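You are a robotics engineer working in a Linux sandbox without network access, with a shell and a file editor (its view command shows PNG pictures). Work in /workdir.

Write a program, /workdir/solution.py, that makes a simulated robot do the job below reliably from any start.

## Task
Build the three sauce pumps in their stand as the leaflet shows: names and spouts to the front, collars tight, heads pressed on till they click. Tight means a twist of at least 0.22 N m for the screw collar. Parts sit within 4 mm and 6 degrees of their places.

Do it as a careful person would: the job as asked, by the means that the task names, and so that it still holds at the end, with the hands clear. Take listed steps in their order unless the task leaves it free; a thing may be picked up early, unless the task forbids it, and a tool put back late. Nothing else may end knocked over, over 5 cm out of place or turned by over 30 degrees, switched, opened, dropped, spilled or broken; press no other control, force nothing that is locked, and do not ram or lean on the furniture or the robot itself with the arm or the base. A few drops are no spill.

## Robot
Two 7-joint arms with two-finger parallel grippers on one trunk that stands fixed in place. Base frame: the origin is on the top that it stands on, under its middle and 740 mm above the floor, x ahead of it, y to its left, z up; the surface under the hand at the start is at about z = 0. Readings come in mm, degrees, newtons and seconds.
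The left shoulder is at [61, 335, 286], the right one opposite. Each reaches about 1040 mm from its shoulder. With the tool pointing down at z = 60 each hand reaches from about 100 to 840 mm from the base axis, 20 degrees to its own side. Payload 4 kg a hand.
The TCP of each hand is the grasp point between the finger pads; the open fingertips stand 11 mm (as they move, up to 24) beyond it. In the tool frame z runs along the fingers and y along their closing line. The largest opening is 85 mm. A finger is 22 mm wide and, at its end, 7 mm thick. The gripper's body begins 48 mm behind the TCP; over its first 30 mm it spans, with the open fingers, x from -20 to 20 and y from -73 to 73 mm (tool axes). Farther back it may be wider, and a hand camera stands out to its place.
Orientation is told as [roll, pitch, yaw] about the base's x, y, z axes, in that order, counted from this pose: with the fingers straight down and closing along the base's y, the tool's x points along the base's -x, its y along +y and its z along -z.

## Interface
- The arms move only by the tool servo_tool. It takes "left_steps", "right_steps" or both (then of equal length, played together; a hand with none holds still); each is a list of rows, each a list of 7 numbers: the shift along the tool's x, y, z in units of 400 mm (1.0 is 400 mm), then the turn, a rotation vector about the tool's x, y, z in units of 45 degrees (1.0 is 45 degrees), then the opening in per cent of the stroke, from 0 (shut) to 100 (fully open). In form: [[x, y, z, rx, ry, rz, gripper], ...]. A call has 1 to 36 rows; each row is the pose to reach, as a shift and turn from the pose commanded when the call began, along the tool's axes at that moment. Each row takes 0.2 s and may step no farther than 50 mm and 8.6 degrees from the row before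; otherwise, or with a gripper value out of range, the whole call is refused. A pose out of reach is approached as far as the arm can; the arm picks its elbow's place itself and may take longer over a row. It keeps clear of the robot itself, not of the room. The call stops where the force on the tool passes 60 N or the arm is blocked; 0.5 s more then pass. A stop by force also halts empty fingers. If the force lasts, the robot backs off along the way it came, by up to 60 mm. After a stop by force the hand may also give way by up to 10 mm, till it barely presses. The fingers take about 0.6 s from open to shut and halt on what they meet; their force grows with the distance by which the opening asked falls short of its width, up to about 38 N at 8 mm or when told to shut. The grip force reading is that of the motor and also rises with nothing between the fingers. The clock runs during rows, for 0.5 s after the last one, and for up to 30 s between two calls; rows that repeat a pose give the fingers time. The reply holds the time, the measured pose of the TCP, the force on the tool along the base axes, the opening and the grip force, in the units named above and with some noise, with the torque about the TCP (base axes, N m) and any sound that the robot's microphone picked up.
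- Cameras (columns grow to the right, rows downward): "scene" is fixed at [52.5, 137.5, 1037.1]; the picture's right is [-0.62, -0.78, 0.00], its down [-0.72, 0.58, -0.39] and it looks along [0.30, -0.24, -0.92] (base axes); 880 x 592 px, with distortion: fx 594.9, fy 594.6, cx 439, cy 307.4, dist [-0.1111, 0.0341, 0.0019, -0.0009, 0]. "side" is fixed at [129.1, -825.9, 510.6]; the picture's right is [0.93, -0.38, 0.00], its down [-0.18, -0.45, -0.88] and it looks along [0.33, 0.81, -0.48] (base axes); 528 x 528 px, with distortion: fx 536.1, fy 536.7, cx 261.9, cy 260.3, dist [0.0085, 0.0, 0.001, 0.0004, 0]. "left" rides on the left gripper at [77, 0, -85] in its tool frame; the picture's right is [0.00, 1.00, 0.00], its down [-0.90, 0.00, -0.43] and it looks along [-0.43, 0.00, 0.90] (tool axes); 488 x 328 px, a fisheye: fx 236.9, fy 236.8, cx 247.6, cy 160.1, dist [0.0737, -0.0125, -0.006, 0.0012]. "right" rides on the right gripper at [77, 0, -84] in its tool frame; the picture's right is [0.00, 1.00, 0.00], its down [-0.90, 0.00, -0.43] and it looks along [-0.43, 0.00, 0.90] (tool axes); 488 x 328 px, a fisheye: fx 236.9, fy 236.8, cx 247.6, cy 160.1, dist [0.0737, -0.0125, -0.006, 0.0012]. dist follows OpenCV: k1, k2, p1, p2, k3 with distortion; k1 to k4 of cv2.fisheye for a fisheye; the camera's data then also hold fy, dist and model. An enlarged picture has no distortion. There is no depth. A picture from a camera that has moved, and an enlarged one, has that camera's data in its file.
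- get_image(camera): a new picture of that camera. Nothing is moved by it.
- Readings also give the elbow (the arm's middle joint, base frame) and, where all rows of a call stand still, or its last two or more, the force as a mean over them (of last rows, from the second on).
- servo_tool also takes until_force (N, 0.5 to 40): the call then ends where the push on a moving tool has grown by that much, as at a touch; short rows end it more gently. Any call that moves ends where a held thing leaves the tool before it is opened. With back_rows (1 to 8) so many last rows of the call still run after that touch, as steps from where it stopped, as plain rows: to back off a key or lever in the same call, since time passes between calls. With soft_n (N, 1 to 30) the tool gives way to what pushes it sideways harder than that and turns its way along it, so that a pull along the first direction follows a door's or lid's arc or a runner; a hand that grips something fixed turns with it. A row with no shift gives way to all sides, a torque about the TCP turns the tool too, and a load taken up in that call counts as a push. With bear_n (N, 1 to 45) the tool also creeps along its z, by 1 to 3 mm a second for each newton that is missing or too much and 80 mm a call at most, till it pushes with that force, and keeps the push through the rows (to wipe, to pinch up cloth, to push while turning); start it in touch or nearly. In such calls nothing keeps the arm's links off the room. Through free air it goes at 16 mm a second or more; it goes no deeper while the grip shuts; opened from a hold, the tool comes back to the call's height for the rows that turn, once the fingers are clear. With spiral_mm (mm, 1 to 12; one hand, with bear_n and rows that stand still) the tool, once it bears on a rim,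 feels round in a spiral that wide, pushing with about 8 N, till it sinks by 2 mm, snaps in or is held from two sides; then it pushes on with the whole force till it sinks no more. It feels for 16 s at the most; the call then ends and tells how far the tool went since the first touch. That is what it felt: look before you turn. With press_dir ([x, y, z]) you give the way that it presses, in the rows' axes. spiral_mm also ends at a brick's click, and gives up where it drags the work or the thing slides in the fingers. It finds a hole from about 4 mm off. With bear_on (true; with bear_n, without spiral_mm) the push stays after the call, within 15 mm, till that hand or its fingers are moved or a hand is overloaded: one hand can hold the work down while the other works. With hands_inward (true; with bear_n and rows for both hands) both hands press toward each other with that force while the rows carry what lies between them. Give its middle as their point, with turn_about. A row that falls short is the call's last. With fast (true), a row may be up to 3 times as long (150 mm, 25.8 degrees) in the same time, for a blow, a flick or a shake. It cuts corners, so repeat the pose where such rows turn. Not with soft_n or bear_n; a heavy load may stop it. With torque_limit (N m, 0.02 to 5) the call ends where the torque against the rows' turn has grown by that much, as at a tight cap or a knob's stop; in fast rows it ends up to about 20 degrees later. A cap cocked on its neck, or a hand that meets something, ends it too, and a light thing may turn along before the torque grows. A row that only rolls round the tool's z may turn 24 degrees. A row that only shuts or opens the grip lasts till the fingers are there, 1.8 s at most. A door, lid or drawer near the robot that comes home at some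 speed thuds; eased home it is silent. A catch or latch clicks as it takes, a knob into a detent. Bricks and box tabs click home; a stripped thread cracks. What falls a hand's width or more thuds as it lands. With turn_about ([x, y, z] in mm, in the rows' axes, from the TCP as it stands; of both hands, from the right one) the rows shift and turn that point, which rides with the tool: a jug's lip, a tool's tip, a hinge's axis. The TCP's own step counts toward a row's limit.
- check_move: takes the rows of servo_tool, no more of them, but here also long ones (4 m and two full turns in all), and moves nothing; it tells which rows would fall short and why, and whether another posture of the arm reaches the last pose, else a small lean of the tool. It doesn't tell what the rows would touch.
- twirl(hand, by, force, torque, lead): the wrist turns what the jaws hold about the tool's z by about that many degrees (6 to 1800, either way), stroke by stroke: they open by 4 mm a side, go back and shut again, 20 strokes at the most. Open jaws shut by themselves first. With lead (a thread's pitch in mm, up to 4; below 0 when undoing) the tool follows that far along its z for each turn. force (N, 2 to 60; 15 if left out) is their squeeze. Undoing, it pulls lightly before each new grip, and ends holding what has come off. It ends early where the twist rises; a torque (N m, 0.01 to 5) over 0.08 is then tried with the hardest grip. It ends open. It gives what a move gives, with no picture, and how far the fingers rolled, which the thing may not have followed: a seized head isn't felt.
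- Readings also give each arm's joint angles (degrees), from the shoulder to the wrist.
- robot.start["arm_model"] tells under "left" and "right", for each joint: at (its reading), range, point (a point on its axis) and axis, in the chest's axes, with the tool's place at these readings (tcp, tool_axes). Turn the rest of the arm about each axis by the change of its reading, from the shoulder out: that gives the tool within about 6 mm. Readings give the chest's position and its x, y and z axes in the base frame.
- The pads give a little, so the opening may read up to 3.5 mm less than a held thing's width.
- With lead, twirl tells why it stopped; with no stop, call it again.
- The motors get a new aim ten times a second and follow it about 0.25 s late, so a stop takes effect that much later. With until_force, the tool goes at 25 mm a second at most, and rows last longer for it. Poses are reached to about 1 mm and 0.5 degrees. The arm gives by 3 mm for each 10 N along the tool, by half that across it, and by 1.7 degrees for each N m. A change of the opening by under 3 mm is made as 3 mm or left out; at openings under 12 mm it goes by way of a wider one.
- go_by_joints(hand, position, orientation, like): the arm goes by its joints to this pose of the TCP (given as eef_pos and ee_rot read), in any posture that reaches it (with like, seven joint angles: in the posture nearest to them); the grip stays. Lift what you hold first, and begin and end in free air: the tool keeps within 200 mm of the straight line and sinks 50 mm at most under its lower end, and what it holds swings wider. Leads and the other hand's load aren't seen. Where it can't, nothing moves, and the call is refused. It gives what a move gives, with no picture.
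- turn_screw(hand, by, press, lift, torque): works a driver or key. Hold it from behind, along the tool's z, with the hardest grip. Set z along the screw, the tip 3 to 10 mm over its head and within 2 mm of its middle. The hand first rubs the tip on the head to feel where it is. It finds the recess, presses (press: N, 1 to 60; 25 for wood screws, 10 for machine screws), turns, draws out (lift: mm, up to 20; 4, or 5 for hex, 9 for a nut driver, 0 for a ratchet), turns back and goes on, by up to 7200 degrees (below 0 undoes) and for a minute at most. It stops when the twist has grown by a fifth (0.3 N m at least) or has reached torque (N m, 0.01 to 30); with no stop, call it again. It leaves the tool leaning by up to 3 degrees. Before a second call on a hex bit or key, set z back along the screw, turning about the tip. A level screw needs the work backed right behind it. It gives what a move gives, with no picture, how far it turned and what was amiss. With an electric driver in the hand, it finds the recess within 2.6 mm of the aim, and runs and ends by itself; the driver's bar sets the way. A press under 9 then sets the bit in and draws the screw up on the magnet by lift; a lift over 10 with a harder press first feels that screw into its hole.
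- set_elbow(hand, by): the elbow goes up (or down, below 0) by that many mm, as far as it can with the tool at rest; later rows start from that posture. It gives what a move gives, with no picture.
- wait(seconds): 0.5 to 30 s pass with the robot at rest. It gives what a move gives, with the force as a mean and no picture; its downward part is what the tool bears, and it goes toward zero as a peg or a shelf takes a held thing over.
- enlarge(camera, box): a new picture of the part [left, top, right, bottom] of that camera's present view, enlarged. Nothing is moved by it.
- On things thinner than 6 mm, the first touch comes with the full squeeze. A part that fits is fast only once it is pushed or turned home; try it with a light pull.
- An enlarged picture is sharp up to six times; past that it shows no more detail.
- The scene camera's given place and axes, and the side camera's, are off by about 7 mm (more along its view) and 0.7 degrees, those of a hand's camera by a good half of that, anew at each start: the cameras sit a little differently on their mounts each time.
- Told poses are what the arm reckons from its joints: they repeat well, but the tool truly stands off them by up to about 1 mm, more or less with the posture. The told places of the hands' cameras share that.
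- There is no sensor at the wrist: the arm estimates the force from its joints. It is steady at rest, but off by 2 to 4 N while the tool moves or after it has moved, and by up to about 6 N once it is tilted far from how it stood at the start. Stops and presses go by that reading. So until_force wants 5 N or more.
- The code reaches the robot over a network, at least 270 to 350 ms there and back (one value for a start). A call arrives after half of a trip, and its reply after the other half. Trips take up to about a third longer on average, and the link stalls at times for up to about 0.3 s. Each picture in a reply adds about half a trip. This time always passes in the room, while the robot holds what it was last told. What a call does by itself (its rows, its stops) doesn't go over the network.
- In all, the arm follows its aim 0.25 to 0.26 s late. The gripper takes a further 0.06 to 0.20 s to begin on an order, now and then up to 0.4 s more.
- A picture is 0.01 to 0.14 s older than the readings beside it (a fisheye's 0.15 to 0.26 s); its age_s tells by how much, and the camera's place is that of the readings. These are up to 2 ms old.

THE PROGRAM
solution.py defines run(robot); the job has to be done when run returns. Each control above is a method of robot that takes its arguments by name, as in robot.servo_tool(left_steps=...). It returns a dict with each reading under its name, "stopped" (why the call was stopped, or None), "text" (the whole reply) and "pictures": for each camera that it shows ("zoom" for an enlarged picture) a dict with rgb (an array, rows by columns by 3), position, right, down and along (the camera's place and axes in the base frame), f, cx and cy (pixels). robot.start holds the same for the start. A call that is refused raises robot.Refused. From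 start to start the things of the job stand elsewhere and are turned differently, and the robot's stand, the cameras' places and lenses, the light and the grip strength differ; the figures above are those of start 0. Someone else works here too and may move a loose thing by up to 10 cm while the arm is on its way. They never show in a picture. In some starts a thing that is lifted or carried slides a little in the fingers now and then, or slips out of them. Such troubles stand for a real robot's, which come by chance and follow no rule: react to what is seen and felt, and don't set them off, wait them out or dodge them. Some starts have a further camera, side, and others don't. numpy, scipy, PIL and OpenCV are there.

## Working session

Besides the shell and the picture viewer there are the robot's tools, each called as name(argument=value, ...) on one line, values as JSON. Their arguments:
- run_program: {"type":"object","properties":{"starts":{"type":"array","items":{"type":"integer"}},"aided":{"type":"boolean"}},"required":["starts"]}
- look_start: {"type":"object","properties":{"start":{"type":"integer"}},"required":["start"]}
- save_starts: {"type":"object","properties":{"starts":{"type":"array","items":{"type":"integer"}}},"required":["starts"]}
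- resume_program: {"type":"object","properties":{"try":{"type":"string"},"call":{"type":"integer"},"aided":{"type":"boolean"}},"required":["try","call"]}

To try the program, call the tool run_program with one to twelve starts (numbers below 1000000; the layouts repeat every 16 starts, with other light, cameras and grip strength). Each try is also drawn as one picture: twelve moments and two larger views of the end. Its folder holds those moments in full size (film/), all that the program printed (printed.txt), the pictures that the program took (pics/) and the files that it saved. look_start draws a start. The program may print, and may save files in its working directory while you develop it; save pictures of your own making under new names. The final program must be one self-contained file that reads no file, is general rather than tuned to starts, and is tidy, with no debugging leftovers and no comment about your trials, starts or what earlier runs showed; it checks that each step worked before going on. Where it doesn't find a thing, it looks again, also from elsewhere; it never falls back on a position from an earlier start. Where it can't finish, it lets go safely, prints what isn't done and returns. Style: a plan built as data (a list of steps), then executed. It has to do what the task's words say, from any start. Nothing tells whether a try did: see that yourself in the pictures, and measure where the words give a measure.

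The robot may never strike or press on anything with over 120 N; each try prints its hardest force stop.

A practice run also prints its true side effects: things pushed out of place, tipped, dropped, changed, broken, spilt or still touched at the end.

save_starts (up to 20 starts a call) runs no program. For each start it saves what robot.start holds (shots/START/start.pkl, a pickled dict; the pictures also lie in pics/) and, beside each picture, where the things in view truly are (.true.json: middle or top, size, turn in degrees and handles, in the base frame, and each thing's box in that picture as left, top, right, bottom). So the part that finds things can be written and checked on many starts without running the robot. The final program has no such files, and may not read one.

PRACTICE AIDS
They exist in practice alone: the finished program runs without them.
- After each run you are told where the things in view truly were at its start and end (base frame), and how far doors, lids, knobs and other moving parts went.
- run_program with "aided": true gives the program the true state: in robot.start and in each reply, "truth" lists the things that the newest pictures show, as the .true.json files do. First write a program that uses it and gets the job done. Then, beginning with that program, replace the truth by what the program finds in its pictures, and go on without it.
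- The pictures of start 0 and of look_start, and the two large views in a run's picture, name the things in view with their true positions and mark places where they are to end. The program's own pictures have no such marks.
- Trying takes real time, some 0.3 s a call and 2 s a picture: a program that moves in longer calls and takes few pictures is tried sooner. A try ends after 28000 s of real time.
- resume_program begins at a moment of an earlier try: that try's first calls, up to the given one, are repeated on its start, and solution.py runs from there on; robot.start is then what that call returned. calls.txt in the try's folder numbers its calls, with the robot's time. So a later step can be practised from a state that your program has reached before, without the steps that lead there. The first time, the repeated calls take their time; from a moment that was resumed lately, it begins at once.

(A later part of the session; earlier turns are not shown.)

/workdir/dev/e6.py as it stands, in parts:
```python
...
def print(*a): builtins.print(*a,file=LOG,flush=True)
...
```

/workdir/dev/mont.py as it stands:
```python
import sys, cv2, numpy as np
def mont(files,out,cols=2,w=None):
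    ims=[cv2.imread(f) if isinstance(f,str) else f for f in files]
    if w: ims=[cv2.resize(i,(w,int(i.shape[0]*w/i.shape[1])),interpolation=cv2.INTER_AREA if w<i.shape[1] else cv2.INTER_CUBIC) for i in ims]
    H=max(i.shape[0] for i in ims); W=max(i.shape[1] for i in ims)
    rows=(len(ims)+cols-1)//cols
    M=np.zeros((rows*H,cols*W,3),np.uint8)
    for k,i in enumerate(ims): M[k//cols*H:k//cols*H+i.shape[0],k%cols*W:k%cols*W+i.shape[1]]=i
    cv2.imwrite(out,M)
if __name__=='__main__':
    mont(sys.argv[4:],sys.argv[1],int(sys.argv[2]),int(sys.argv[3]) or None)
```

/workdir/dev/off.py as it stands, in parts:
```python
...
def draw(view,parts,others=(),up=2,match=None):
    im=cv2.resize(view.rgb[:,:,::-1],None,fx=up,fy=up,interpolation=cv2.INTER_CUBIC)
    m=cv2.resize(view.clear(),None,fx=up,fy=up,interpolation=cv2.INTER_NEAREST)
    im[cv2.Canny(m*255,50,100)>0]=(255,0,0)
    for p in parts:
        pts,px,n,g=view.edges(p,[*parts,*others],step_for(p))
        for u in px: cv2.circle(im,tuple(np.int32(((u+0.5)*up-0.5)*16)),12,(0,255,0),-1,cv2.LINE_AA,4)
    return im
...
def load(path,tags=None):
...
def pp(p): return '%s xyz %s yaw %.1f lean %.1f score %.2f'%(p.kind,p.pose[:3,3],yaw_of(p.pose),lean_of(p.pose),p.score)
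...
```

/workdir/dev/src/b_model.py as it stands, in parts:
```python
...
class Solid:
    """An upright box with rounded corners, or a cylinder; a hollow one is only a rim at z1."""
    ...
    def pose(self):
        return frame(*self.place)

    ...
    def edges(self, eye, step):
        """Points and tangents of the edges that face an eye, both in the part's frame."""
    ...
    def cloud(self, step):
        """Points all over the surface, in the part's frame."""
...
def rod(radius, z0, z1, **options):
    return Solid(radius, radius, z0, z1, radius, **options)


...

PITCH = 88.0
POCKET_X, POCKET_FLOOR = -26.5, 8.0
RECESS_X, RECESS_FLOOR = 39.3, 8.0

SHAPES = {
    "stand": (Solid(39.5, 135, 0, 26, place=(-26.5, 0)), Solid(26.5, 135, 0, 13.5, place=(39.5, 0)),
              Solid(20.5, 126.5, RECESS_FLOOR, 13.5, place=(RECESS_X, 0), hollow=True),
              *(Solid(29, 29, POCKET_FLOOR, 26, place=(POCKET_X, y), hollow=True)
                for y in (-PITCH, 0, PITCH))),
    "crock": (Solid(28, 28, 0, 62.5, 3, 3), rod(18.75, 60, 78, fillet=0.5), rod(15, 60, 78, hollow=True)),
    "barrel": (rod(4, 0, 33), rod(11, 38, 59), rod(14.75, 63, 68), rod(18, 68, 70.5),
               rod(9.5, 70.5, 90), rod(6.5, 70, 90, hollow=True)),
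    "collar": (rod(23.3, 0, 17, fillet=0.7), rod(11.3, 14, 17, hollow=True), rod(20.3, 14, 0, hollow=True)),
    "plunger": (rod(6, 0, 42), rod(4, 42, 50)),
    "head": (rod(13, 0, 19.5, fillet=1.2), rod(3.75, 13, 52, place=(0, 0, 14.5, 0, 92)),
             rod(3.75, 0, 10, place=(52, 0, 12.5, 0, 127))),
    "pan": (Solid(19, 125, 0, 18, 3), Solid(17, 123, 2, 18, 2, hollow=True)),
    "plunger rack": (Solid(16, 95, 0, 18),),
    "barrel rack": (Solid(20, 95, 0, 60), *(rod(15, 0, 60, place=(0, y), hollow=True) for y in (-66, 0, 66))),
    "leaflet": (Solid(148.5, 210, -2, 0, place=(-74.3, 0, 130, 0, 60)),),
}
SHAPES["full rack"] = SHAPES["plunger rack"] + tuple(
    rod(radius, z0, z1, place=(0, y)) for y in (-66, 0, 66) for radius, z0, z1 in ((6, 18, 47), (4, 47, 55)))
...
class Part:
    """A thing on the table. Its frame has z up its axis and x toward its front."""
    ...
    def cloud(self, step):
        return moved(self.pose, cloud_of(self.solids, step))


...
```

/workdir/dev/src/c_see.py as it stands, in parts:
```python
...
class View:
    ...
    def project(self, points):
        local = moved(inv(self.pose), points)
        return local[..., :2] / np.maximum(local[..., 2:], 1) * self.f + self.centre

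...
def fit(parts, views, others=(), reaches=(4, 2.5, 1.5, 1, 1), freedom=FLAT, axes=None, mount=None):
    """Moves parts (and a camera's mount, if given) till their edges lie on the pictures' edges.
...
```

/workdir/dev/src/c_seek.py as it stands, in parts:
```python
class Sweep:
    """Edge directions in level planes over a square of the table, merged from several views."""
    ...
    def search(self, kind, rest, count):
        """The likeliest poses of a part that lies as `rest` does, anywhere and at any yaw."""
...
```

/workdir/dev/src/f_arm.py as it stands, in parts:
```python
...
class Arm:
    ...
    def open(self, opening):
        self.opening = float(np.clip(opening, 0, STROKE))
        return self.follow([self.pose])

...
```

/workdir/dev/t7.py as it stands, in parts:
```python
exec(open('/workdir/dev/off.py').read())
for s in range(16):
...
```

```bash
cd /workdir && ls runs/008_start2 runs/007_start2 && cat dev/e5.py | head -70; for r in 007 008; do echo == $r; cut -c1-210 runs/${r}_start2/printed.txt | tail -45; done
```

```text
runs/007_start2:
calls.txt
film
film.png
pics
printed.txt
solution.py

runs/008_start2:
calls.txt
film
film.png
pics
printed.txt
solution.py

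import pickle, time
class A:
    def __init__(s, robot, side):
        s.robot=robot; s.side=side; s.read=robot.start; s.g=100.0
    @property
    def pose(s):
        r,p,y=s.read[s.side+'_ee_rot']; return frame(*s.read[s.side+'_eef_pos'],y,p,r)@DOWN
    def follow(s,poses,**kw):
        base=s.pose
        while poses:
            rows=[]
            for p in poses[:36]:
                m=motion_of(inv(base)@p)
                if norm(m[3:])>160: break
                rows.append([*map(float,m[:3]/400),*map(float,m[3:]/45),s.g])
            t=time.time()
            s.read=s.robot.servo_tool(**{s.side+'_steps':rows},**kw)
            base=poses[len(rows)-1]; poses=poses[len(rows):]
            print(s.side,len(rows),'t',s.read['t'],'real %.1f'%(time.time()-t),s.read[s.side+'_eef_pos'],'err',np.round(motion_of(inv(base)@s.pose),1),'q',s.read[s.side+'_joint angles'],'want',np.round(posture(s.side,base)[0]*JOINT_SIGNS[s.side]),s.read['stopped'])
    def go(s,goal):
        a,b=polar(s.side,s.pose),polar(s.side,goal)
        pts=[]; last=s.pose
        top=max(a[2],b[2])
        a2=a.copy(); a2[2]=top; b2=b.copy(); b2[2]=top
        for u,v in ((a,a2),(a2,b2),(b2,b)):
            if norm(u-v)<1: continue
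            ps=[from_polar(s.side,u+(v-u)*k/100) for k in range(1,101)]
            for i,p in enumerate(ps):
                nx=ps[i+1] if i<99 else None
                if nx is not None:
                    m=motion_of(inv(last)@nx)
                    if norm(m[:3])<45 and norm(m[3:])<8: continue
                pts.append(p); last=p
        s.follow(pts or [goal])
def run(robot):
    arms={h:A(robot,h) for h in ('left','right')}
    out=[]
    def snap(h,tag,box=None):
        t=time.time()
        r=robot.get_image(camera=h) if box is None else robot.enlarge(camera=h,box=box)
        p=list(r['pictures'].values())[0]
        print('   pic real %.1f'%(time.time()-t),p['rgb'].shape,p['f'],p['cx'],p['cy'])
        out.append(dict(tag=tag,side=h,pic=p,tool=arms[h].pose if h in arms else None,width=85,truth=r.get('truth')))
    st=[t for t in robot.start['truth'] if t['name']=='pump stand'][0]
    S=frame(*st['centre'][:2],0,st['yaw']-90)
    L,R=arms['left'],arms['right']
    def calib(a):
        x,y=S[:2,3]-SHOULDER[a.side][:2]; b=np.degrees(np.arctan2(y,x))
        for turn,z,back in ((60,170,60),(130,170,40),(-130,170,40),(-60,170,60),(180,260,0)):
            T=frame(S[0,3]-30,S[1,3],z,b+turn)@frame(-back+20)@DOWN
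            if ease(a.side,T)[0]<0: print('skip',turn); continue
            a.go(raised(T,300-z) if False else T); snap(a.side,'calib',[84,0,412,328])
        a.go(raised(a.pose,330-a.pose[2,3]))
    if polar('right',R.pose)[0]>-40: R.go(raised(R.pose,330-R.pose[2,3]))
    L.go(raised(L.pose,max(0,330-L.pose[2,3])))
    R.go(around('right',-75,430,330))
    for b in (-50,-20,10):
        L.go(around('left',b,430,330)); snap('left','survey')
    calib(L)
    L.go(around('left',65,330,330))
    snap('scene','scene')
    for b in (-75,-45,-15,15,45,75):
        R.go(around('right',b,430,330)); snap('right','survey')
    calib(R)
    pickle.dump(dict(views=out,truth=robot.start['truth']),open('data.pkl','wb'))
== 007
bear right t 318.0 p [480.8, -30.5, 146.9] r [-0.1, -0.3, 90.2] F [-3.7, -1.8, 13.1] T [0.05, -0.11, 0.19] w 12.1 gf 49.5 stop None []
[{'name': 'pump plunger', 'centre': [481.0, -31.0, 122.0], 'size': [12.0, 12.0, 50.0], 'yaw': -82.0, 'tilt': 1, 'foot_top_z': [97.0, 147.0]}]
grip right t 320.5 p [480.6, -30.6, 146.9] r [0.0, -0.3, 90.2] F [-0.7, -0.2, -0.2] T [0.13, -0.26, 0.17] w 40.6 gf 0.0 stop None []
 right t 321.9 p [480.6, -31.8, 211.7] r [0.3, 0.2, 90.2] F [0.1, -1.5, 0.3] T [0.17, -0.24, 0.21] w 40.6 gf 0.0 stop None []
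[{'name': 'pump plunger', 'centre': [481.0, -31.0, 122.0], 'size': [12.0, 12.0, 50.0], 'yaw': -82.0, 'tilt': 1, 'foot_top_z': [97.0, 147.0]}]
 right t 326.1 p [334.1, -142.6, 198.9] r [-0.4, -0.1, 163.7] F [0.7, -0.4, 0.0] T [0.08, -0.12, 0.15] w 40.6 gf 0.0 stop None []
 right t 327.9 p [333.9, -142.0, 59.7] r [-0.3, -0.2, 163.7] F [-0.5, -0.9, -0.1] T [-0.03, -0.13, 0.22] w 40.6 gf 0.1 stop None []
fine right t 329.1 p [334.6, -142.6, 28.3] r [0.3, 0.1, 164.2] F [0.7, -1.1, -0.6] T [0.04, -0.18, 0.07] w 40.6 gf 0.1 stop None []
fine right t 330.3 p [333.2, -142.8, 28.4] r [-0.2, 0.3, 163.7] F [-0.8, -1.6, -0.3] T [0.1, -0.37, 0.2] w 40.6 gf 0.1 stop None []
fine right t 331.4 p [334.0, -142.6, 27.5] r [0.1, -0.3, 164.2] F [0.6, -1.2, -0.1] T [0.04, -0.15, 0.16] w 40.6 gf 0.0 stop None []
grip right t 333.4 p [334.2, -142.5, 27.7] r [0.1, -0.3, 164.2] F [0.6, -1.1, 0.1] T [0.04, -0.15, 0.16] w 26.1 gf 50.3 stop None []
 right t 335.5 p [334.0, -143.4, 200.9] r [0.1, -0.2, 164.2] F [0.1, -1.4, 1.3] T [0.03, -0.16, 0.14] w 26.1 gf 49.7 stop None []
 right t 338.2 p [329.2, 40.6, 314.9] r [0.1, 0.2, 179.8] F [0.5, -2.1, 1.1] T [0.32, -0.28, 0.21] w 26.1 gf 49.7 stop None []
 right t 341.0 p [331.1, 27.1, 309.8] r [-45.4, -0.1, -179.7] F [-2.3, -0.1, -0.1] T [-0.21, -0.41, -0.03] w 26.1 gf 49.2 stop None []
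 right t 343.5 p [329.7, 22.3, 301.8] r [-75.0, -0.2, 179.7] F [-2.4, -0.4, 0.8] T [-0.4, -0.46, -0.2] w 26.1 gf 49.6 stop None []
 right t 347.5 p [330.2, 0.6, 314.9] r [0.3, 0.3, -179.8] F [-0.6, -0.7, -0.7] T [0.1, -0.24, 0.13] w 26.1 gf 50.3 stop None []
 right t 350.2 p [479.4, -31.2, 230.0] r [-0.2, -0.1, -178.3] F [-0.1, -0.4, 0.9] T [0.03, -0.17, 0.04] w 26.1 gf 50.1 stop None []
fine right t 351.6 p [480.0, -30.9, 184.6] r [-0.2, -0.1, -177.8] F [0.2, -0.4, -0.1] T [-0.1, -0.23, 0.15] w 26.1 gf 49.9 stop None []
fine right t 352.7 p [481.6, -30.9, 184.7] r [0.4, 0.0, -177.8] F [0.0, -0.8, -0.2] T [0.0, -0.27, 0.14] w 26.1 gf 50.2 stop None []
fine right t 353.8 p [480.4, -30.7, 186.3] r [-0.2, 0.3, -178.3] F [-0.1, -1.5, 0.6] T [0.15, -0.26, 0.1] w 26.1 gf 49.6 stop None []
head down right t 356.3 p [480.2, -31.1, 172.8] r [-0.2, 0.3, -178.3] F [0.4, 0.0, -0.4] T [-0.01, -0.18, 0.26] w 26.1 gf 49.9 stop stopped in row 1 (right hand): the force on the tool changed by as much as was
     ["stopped in row 1 (right hand): the force on the tool changed by as much as was asked; the commanded pose now lies on the row's line, as far along as the tool got"]
[{'name': 'pump head', 'centre': [456.0, -32.0, 155.0], 'size': [26.0, 74.0, 21.0], 'yaw': -88.0, 'tilt': 1, 'foot_top_z': [144.0, 166.0]}]
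bear 10 right t 359.0 p [481.7, -30.4, 171.8] r [-0.3, 0.7, -178.3] F [1.2, -0.5, 10.0] T [0.02, -0.09, 0.37] w 26.1 gf 50.3 stop None []
[{'name': 'pump head', 'centre': [458.0, -31.0, 155.0], 'size': [26.0, 74.0, 21.0], 'yaw': -88.0, 'tilt': 1, 'foot_top_z': [143.0, 166.0]}]
bear 15 right t 361.7 p [482.3, -30.5, 168.2] r [-0.3, 0.9, -178.3] F [2.3, -0.2, 12.7] T [-0.12, 0.0, 0.43] w 26.1 gf 49.3 stop None []
[{'name': 'pump head', 'centre': [458.0, -31.0, 149.0], 'size': [26.0, 74.0, 21.0], 'yaw': -88.0, 'tilt': 1, 'foot_top_z': [138.0, 161.0]}]
bear 20 right t 364.4 p [481.0, -30.6, 157.6] r [-0.2, 0.6, -178.3] F [-1.3, -2.5, 17.1] T [-0.08, 0.07, 0.19] w 26.1 gf 49.4 stop None []
     ['heard: snap']
[{'name': 'pump head', 'centre': [457.0, -31.0, 141.0], 'size': [26.0, 74.0, 21.0], 'yaw': -88.0, 'tilt': 1, 'foot_top_z': [130.0, 152.0]}]
bear 25 right t 367.0 p [481.2, -30.4, 157.4] r [-0.3, 0.8, -178.3] F [-2.5, -3.3, 24.8] T [-0.09, 0.12, 0.18] w 26.1 gf 50.4 stop None []
[{'name': 'pump head', 'centre': [458.0, -31.0, 141.0], 'size': [26.0, 74.0, 21.0], 'yaw': -88.0, 'tilt': 1, 'foot_top_z': [130.0, 152.0]}]
bear 30 right t 369.7 p [481.5, -30.1, 157.3] r [-0.4, 0.9, -178.3] F [-4.4, -4.0, 29.9] T [-0.14, 0.1, 0.18] w 26.1 gf 49.7 stop None []
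[{'name': 'pump head', 'centre': [458.0, -30.0, 141.0], 'size': [26.0, 74.0, 21.0], 'yaw': -88.0, 'tilt': 1, 'foot_top_z': [130.0, 153.0]}]
bear 35 right t 372.3 p [482.5, -29.9, 155.1] r [-0.5, 1.1, -178.3] F [-5.2, -4.1, 32.7] T [-0.11, -0.12, 0.18] w 26.1 gf 50.0 stop None []
[{'name': 'pump head', 'centre': [459.0, -30.0, 142.0], 'size': [26.0, 74.0, 21.0], 'yaw': -88.0, 'tilt': 2, 'foot_top_z': [130.0, 154.0]}]
bear 40 right t 375.1 p [483.8, -29.5, 148.0] r [-0.4, 1.2, -178.3] F [-3.2, -4.5, 35.5] T [-0.22, 0.13, 0.09] w 25.7 gf 49.9 stop None []
[{'name': 'pump head', 'centre': [459.0, -30.0, 142.0], 'size': [26.0, 74.0, 21.0], 'yaw': -88.0, 'tilt': 3, 'foot_top_z': [130.0, 154.0]}]
bear 45 right t 377.8 p [484.4, -29.4, 134.2] r [-0.7, 1.4, -178.3] F [-1.7, -4.5, 35.0] T [-0.02, -0.07, 0.16] w 25.7 gf 50.0 stop None []
[{'name': 'pump head', 'centre': [458.0, -30.0, 142.0], 'size': [26.0, 74.0, 21.0], 'yaw': -88.0, 'tilt': 2, 'foot_top_z': [130.0, 153.0]}]
grip right t 380.3 p [484.3, -29.3, 133.0] r [-0.5, 1.3, -178.3] F [0.0, -1.4, 1.0] T [0.26, -0.16, 0.15] w 49.9 gf 0.0 stop None []
 right t 382.6 p [479.0, -32.1, 217.9] r [0.0, 0.3, -178.3] F [-0.1, -1.0, -0.6] T [0.06, -0.22, 0.14] w 49.9 gf 0.1 stop None []
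[{'name': 'pump head', 'centre': [454.0, -31.0, 140.0], 'size': [26.0, 74.0, 21.0], 'yaw': -87.0, 'tilt': 4, 'foot_top_z': [127.0, 153.0]}]
[{'name': 'pump plunger', 'centre': [479.0, -30.0, 114.0], 'size': [12.0, 12.0, 50.0], 'yaw': -80.0, 'tilt': 4, 'foot_top_z': [88.0, 139.0]}]
 right t 387.6 p [330.5, -80.4, 240.7] r [0.1, -0.3, 90.0] F [0.8, -1.1, -1.8] T [0.1, -0.04, 0.07] w 49.9 gf 0.0 stop None []
== 008
fine right t 386.5 p [480.4, -30.8, 175.1] r [0.2, 0.3, -178.4] F [-0.8, -0.9, 0.2] T [-0.01, -0.34, 0.09] w 26.1 gf 49.7 stop None []
head down right t 388.4 p [480.7, -30.6, 163.0] r [0.2, 0.2, -178.4] F [0.6, -0.6, -1.2] T [-0.01, -0.18, 0.13] w 26.1 gf 49.2 stop stopped in row 1 (right hand): the force on the tool changed by as much as was
     ["stopped in row 1 (right hand): the force on the tool changed by as much as was asked; the commanded pose now lies on the row's line, as far along as the tool got"]
    [('plunger', [480.0, -30.0, 114.0], -83.0, 1), ('head', [457.0, -31.0, 146.0], -88.0, 0)]
step right t 390.7 p [481.0, -30.4, 163.1] r [0.1, 0.3, -178.4] F [1.3, 0.0, -0.9] T [-0.08, -0.12, 0.13] w 26.1 gf 50.0 stop None []
step right t 392.2 p [481.2, -30.3, 163.0] r [0.1, 0.3, -178.4] F [1.0, -0.1, 3.1] T [-0.1, -0.14, 0.12] w 26.1 gf 50.5 stop None []
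step right t 393.7 p [481.1, -30.4, 163.0] r [0.0, 0.4, -178.4] F [1.2, 0.4, 4.4] T [-0.08, -0.14, 0.12] w 26.1 gf 48.8 stop None []
step right t 395.2 p [481.4, -30.2, 162.7] r [0.1, 0.3, -178.4] F [0.1, -0.8, 6.4] T [-0.12, -0.14, 0.15] w 26.1 gf 50.3 stop None []
step right t 396.8 p [481.4, -30.3, 162.7] r [0.0, 0.5, -178.4] F [-0.1, -0.5, 9.4] T [-0.11, -0.11, 0.16] w 26.1 gf 49.7 stop None []
step right t 398.2 p [481.5, -30.2, 162.6] r [0.0, 0.5, -178.4] F [-0.4, -0.8, 11.0] T [-0.11, -0.1, 0.14] w 26.1 gf 49.9 stop None []
step right t 399.7 p [481.7, -30.1, 162.5] r [0.0, 0.5, -178.4] F [-0.8, -1.1, 12.4] T [-0.11, -0.09, 0.14] w 26.1 gf 50.0 stop None []
step right t 401.2 p [481.9, -30.0, 162.3] r [-0.1, 0.5, -178.4] F [-0.6, -1.4, 13.6] T [-0.13, -0.02, 0.16] w 26.1 gf 50.0 stop None []
step right t 402.7 p [482.2, -29.8, 161.9] r [-0.1, 0.6, -178.4] F [-1.8, -2.2, 15.5] T [-0.04, -0.12, 0.15] w 26.1 gf 49.9 stop None []
step right t 404.3 p [482.1, -29.9, 161.8] r [-0.2, 0.6, -178.3] F [-1.4, -1.4, 15.7] T [-0.03, -0.13, 0.18] w 26.1 gf 50.1 stop None []
step right t 405.7 p [481.7, -29.8, 158.2] r [-0.1, 0.6, -178.4] F [0.0, -0.2, 12.6] T [-0.1, -0.03, 0.17] w 26.1 gf 49.7 stop None []
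     ['heard: snap']
step right t 407.2 p [481.9, -29.7, 158.2] r [0.0, 0.5, -178.4] F [-1.4, -1.4, 14.8] T [-0.15, 0.02, 0.16] w 26.1 gf 49.2 stop None []
step right t 408.7 p [481.8, -29.7, 158.2] r [-0.1, 0.6, -178.4] F [-1.2, -1.0, 17.7] T [-0.16, 0.06, 0.16] w 26.1 gf 49.7 stop None []
step right t 410.2 p [481.8, -29.7, 158.1] r [-0.1, 0.6, -178.4] F [-1.6, -1.2, 19.4] T [-0.17, 0.07, 0.15] w 26.1 gf 49.7 stop None []
step right t 411.7 p [481.8, -29.6, 158.1] r [-0.2, 0.6, -178.4] F [-2.0, -1.5, 21.0] T [-0.19, 0.08, 0.14] w 26.1 gf 50.0 stop None []
step right t 413.2 p [481.8, -29.6, 158.1] r [-0.2, 0.6, -178.4] F [-2.4, -1.9, 22.7] T [-0.18, 0.1, 0.16] w 26.1 gf 50.1 stop None []
    [('plunger', [482.0, -29.0, 113.0], -82.0, 2), ('head', [458.0, -30.0, 141.0], -87.0, 0)]
grip right t 415.8 p [481.7, -29.7, 157.9] r [-0.1, 0.5, -178.3] F [1.0, -0.2, -0.4] T [-0.04, -0.06, 0.2] w 49.5 gf 0.1 stop None []
 right t 417.5 p [480.2, -31.6, 227.6] r [0.3, 0.3, -178.3] F [0.3, 0.0, -0.9] T [-0.05, -0.15, 0.17] w 49.5 gf 0.1 stop None []
    [('barrel', [480.0, -30.0, 63.0], 166.0, 0), ('plunger', [481.0, -30.0, 113.0], -82.0, 1), (' crock', [480.0, -30.0, 47.0], -88.0, 0), ('head', [458.0, -31.0, 141.0], -87.0, 0)]
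    [('plunger', [481.0, -30.0, 113.0], -82.0, 1), ('head', [458.0, -31.0, 141.0], -87.0, 0)]
grip right t 441.1 p [480.1, -31.6, 227.1] r [0.3, 0.2, -178.3] F [0.1, 0.0, -0.8] T [-0.08, -0.18, 0.16] w 0.0 gf 35.4 stop None []
fine right t 442.4 p [480.2, -30.8, 184.7] r [0.0, -0.1, -177.8] F [1.0, -2.4, -0.2] T [0.43, -0.01, 0.05] w 0.0 gf 35.9 stop None []
touch right t 444.1 p [480.7, -30.4, 175.0] r [0.0, -0.1, -177.8] F [0.4, -1.1, 0.3] T [0.14, -0.13, 0.2] w 0.0 gf 40.3 stop stopped in row 1 (right hand): the force on the tool changed by as much as was asked;
     ["stopped in row 1 (right hand): the force on the tool changed by as much as was asked; the commanded pose now lies on the row's line, as far along as the tool got"]
step right t 445.7 p [480.7, -30.4, 175.0] r [-0.1, -0.1, -177.8] F [-0.1, -1.5, 2.9] T [0.12, -0.1, 0.21] w 0.0 gf 40.0 stop None []
step right t 447.1 p [480.9, -30.2, 175.0] r [-0.1, 0.0, -177.8] F [-0.9, -2.0, 6.2] T [0.11, -0.06, 0.2] w 0.0 gf 40.2 stop None []
step right t 448.6 p [480.8, -30.3, 175.0] r [-0.2, 0.1, -177.8] F [-0.8, -1.7, 9.2] T [0.12, -0.09, 0.2] w 0.0 gf 39.8 stop None []
step right t 450.1 p [480.9, -30.2, 174.9] r [-0.3, 0.1, -177.8] F [-1.4, -2.1, 12.4] T [0.1, -0.05, 0.21] w 0.0 gf 40.2 stop None []
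step right t 451.5 p [481.0, -30.0, 174.9] r [-0.3, 0.1, -177.8] F [-2.3, -2.6, 15.9] T [0.09, -0.01, 0.2] w 0.0 gf 40.2 stop None []
step right t 453.1 p [481.0, -29.5, 174.9] r [-0.3, 0.2, -177.8] F [-3.2, -2.7, 19.1] T [0.07, 0.01, 0.23] w 0.0 gf 39.8 stop None []
step right t 454.6 p [481.0, -29.6, 174.8] r [-0.4, 0.2, -177.8] F [-4.1, -2.6, 22.3] T [0.07, 0.06, 0.23] w 0.0 gf 40.1 stop None []
step right t 456.1 p [481.4, -28.8, 174.8] r [-0.4, 0.1, -177.8] F [-5.9, -3.7, 24.9] T [0.08, 0.05, 0.23] w 0.0 gf 40.1 stop None []
step right t 457.7 p [481.6, -28.8, 174.8] r [-0.5, 0.2, -177.8] F [-6.5, -4.0, 28.5] T [0.06, 0.06, 0.23] w 0.0 gf 39.6 stop None []
step right t 459.1 p [481.8, -28.4, 174.8] r [-0.5, 0.2, -177.8] F [-7.0, -4.3, 31.7] T [0.05, 0.12, 0.23] w 0.0 gf 39.7 stop None []
step right t 460.6 p [481.9, -28.4, 174.8] r [-0.6, 0.3, -177.8] F [-7.2, -4.2, 34.8] T [0.04, 0.11, 0.21] w 0.0 gf 40.2 stop None []
step right t 462.3 p [482.1, -28.1, 174.6] r [-0.7, 0.3, -177.8] F [-7.8, -4.8, 38.1] T [0.04, 0.16, 0.22] w 0.0 gf 39.8 stop None []
    [('plunger', [482.0, -29.0, 113.0], -82.0, 3), ('head', [459.0, -29.0, 141.0], -87.0, 3)]
 right t 464.2 p [479.4, -33.1, 216.9] r [-0.2, 0.0, -177.9] F [-0.5, -0.6, -0.1] T [-0.05, -0.13, 0.16] w 0.0 gf 35.5 stop None []
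    [('barrel', [481.0, -29.0, 63.0], 166.0, 0), ('plunger', [481.0, -30.0, 113.0], -82.0, 0), (' crock', [481.0, -30.0, 47.0], -88.0, 0), ('head', [457.0, -31.0, 141.0], -87.0, 0)]
```

```bash
cd /workdir && export OMP_NUM_THREADS=1 && python3 - <<'EOF'
import re
p='dev/src/b_model.py'; s=open(p).read()
a=s.index('PITCH = 88.0'); b=s.index('SHAPES["full rack"]')
s=s[:a]+'''PITCH = 88.0
POCKET_X, POCKET_FLOOR = -26.3, 8.0
RECESS_X, RECESS_FLOOR = 39.3, 8.0

SHAPES = {
    "stand": (Solid(39.5, 135, 0, 26, place=(-26.5, 0)), Solid(26.5, 135, 0, 13, place=(39.5, 0)),
              Solid(20.5, 126.5, RECESS_FLOOR, 13, place=(RECESS_X, 0), hollow=True),
              *(Solid(29.3, 29.3, POCKET_FLOOR, 26, place=(POCKET_X, y), hollow=True)
                for y in (-PITCH, 0, PITCH))),
    "crock": (Solid(28, 28, 0, 62, 4, 4), rod(18.75, 60, 78, fillet=0.5), rod(16, 60, 78, hollow=True)),
    "barrel": (rod(4, 0, 33), rod(11, 38, 59), rod(14.75, 63, 68, drawn=False), rod(18, 68, 71),
               rod(9.7, 71, 90), rod(7.2, 70, 90, hollow=True)),
    "collar": (rod(23.6, 0, 16.8, fillet=0.7), rod(11.1, 14, 16.8, hollow=True), rod(20.3, 14, 0, hollow=True)),
    "plunger": (rod(6, 0, 41), rod(4, 41, 49.7)),
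    "head": (rod(13, 0, 19.3, fillet=1.2), rod(3.75, 13, 52, place=(0, 0, 14.5, 0, 92)),
             rod(3.75, 0, 10, place=(52, 0, 12.5, 0, 127))),
    "pan": (Solid(19, 125, 0, 18, 3), Solid(17.8, 123.8, 2, 18, 2, hollow=True)),
    "plunger rack": (Solid(16, 95, 0, 18),),
    "barrel rack": (Solid(20, 95, 0, 60), *(rod(15, 0, 60, place=(0, y), hollow=True) for y in (-66, 0, 66))),
    "leaflet": (Solid(148.5, 210, -2, 0, place=(-74.3, 0, 130, 0, 60)),),
}
'''+s[b:]
open(p,'w').write(s)
EOF
cat > dev/t6.py <<'EOF'
exec(open('/workdir/dev/off.py').read())
vs,mounts,tp=load('runs/012_start23/data.pkl')
vs=[v for v in vs if v.side=='right']
ps=[p for p in tp if p.kind!='plunger']
fit(ps,vs,reaches=(10,7,5,3,2,1.5,1,1),mount=mounts['right'])
sw=Sweep(vs,(tp[0].pose[:2,3]+[-30,0]),540,3)
for k in ('full rack','barrel rack'):
    r=sw.search(k,np.eye(4),1); fit(r,vs,reaches=(4,2,2)); ps+=r; print(pp(r[0]))
r=ps[-1]
sel=sorted(vs,key=lambda v:-len(v.edges(r,ps,3)[0]))[:6]
ims=[]
for v in sel:
    px=v.project(r.cloud(100)); c=px.mean(0); h=np.ptp(px,axis=0).max()/2+15
    im=draw(v,[r],up=4); x0,y0=np.maximum(np.int32((c-h)*4),0)
    ims.append(cv2.resize(im[y0:y0+int(8*h),x0:x0+int(8*h)],(500,500)))
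mont(ims,'v/a.png',3)
EOF
python3 dev/t6.py; grep -rn "fall short" runs/*/printed.txt runs/*/log.txt 2>/dev/null | cut -c1-420 | head -5
```

```text
full rack xyz [ 354.56 -734.73    0.  ] yaw 88.5 lean 0.0 score 0.51
barrel rack xyz [ 375.33 -800.97    0.  ] yaw 88.1 lean 0.0 score 0.28
runs/003_start2/printed.txt:96:{'stopped': None, 'text': 'right hand would fall short: row 2 (row 2: joint 7 at its end (1 is at the shoulder); short by 707.0 mm and 0.0 degrees; no clear posture reaches the last pose from here)', 'right hand would fall short': 'row 2 (row 2: joint 7 at its end (1 is at the shoulder); short by 707.0 mm and 0.0 degrees; no clear posture reaches the last pose from here)', 'truth': [{'n
```

View /workdir/v/a.png

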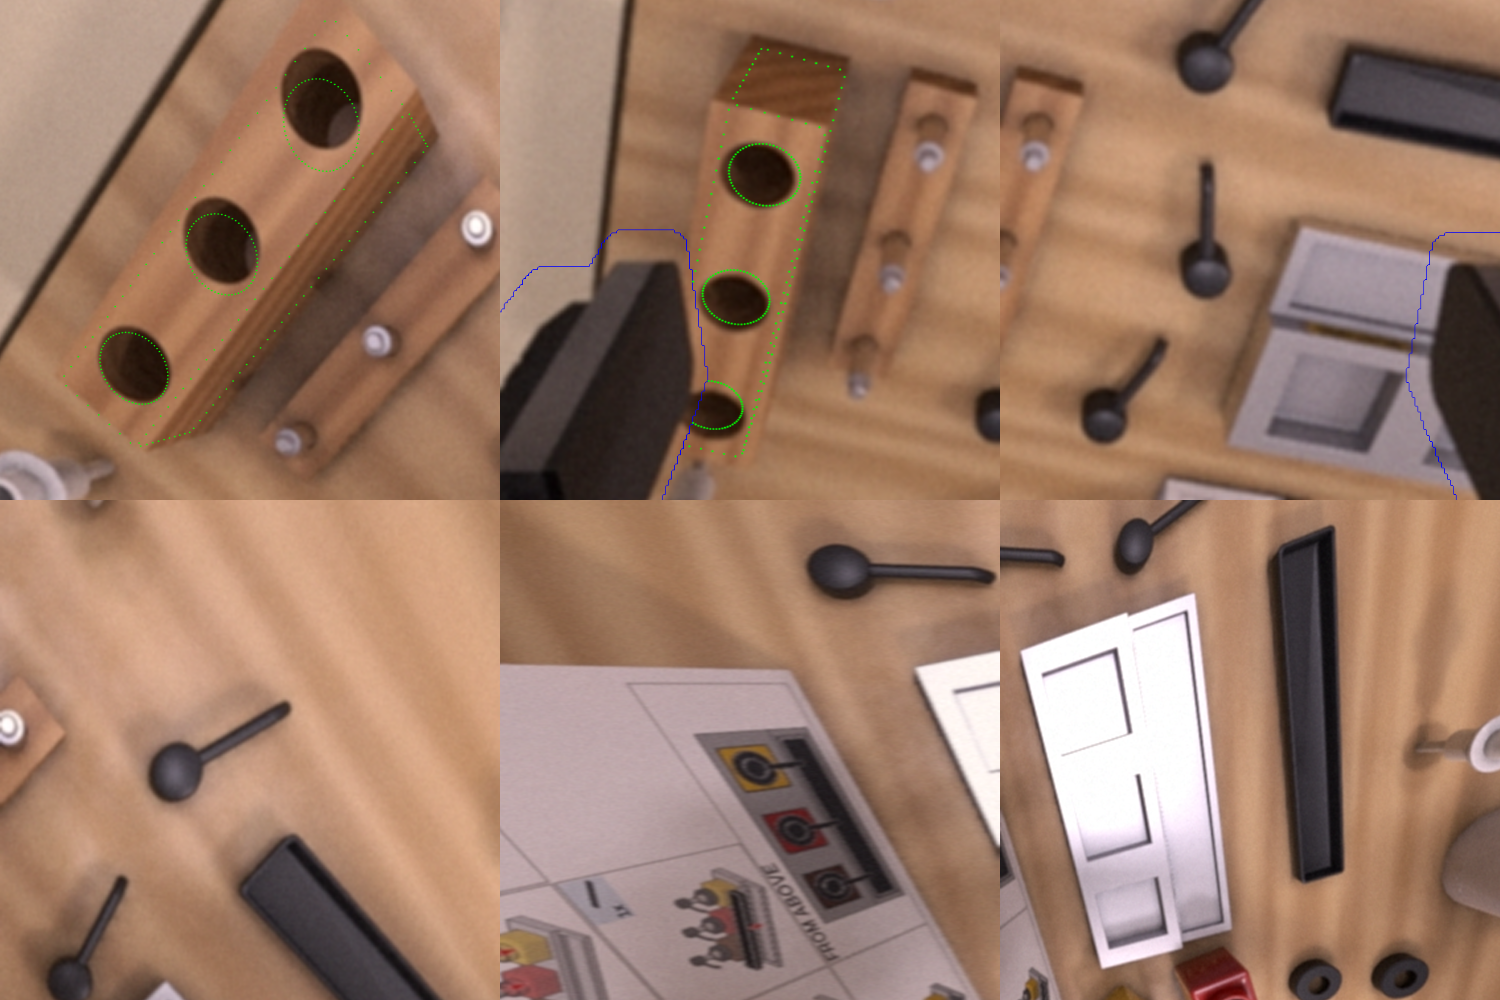

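```bash
cd /workdir && export OMP_NUM_THREADS=1 && cat > dev/t6.py <<'EOF'
exec(open('/workdir/dev/off.py').read())
D=[]
for i in (23,16,19,22):
    vs,mounts,tp=load(f'runs/012_start{i}/data.pkl')
    vs=[v for v in vs if v.side=='right']
    ps=[p for p in tp if p.kind!='plunger']
    fit(ps,vs,reaches=(10,7,5,3,2,1.5,1,1),mount=mounts['right'])
    sw=Sweep(vs,(tp[0].pose[:2,3]+[-30,0]),540,3)
    r=sw.search('barrel rack',np.eye(4),1); fit(r,vs,reaches=(4,2,2))
    D.append((r[0],[v for v in vs if len(v.edges(r[0],[],3)[0])>20]))
def sc(hx,hy,h,rr,pit):
    SHAPES['barrel rack']=(Solid(hx,hy,0,h),*(rod(rr,0,h,place=(0,y),hollow=True) for y in (-pit,0,pit)))
    out=[]
    for r,vs in D:
        q=Part('barrel rack',r.pose.copy()); fit([q],vs,reaches=(10,6,4,2,1.5)); out.append(q.score)
    return np.mean(out)
x=[23,97,72,15,66]; best=sc(*x); print(x,best)
for st in (3,2,1,1):
    for i in range(5):
        for d in (st,-st):
            while True:
                y=list(x); y[i]+=d; s=sc(*y)
                if s>best: x,best=y,s
                else: break
    print(x,best)
EOF
python3 dev/t6.py
```

```text
[23, 97, 72, 15, 66] 0.6667160100804544
[23, 94, 75, 15, 66] 0.7174450623685534
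[23, 94, 73, 15, 66] 0.7265258898395716
[23, 95, 74, 16, 66] 0.7998414214302896
[23, 95, 74, 16, 66] 0.7998414214302896
```

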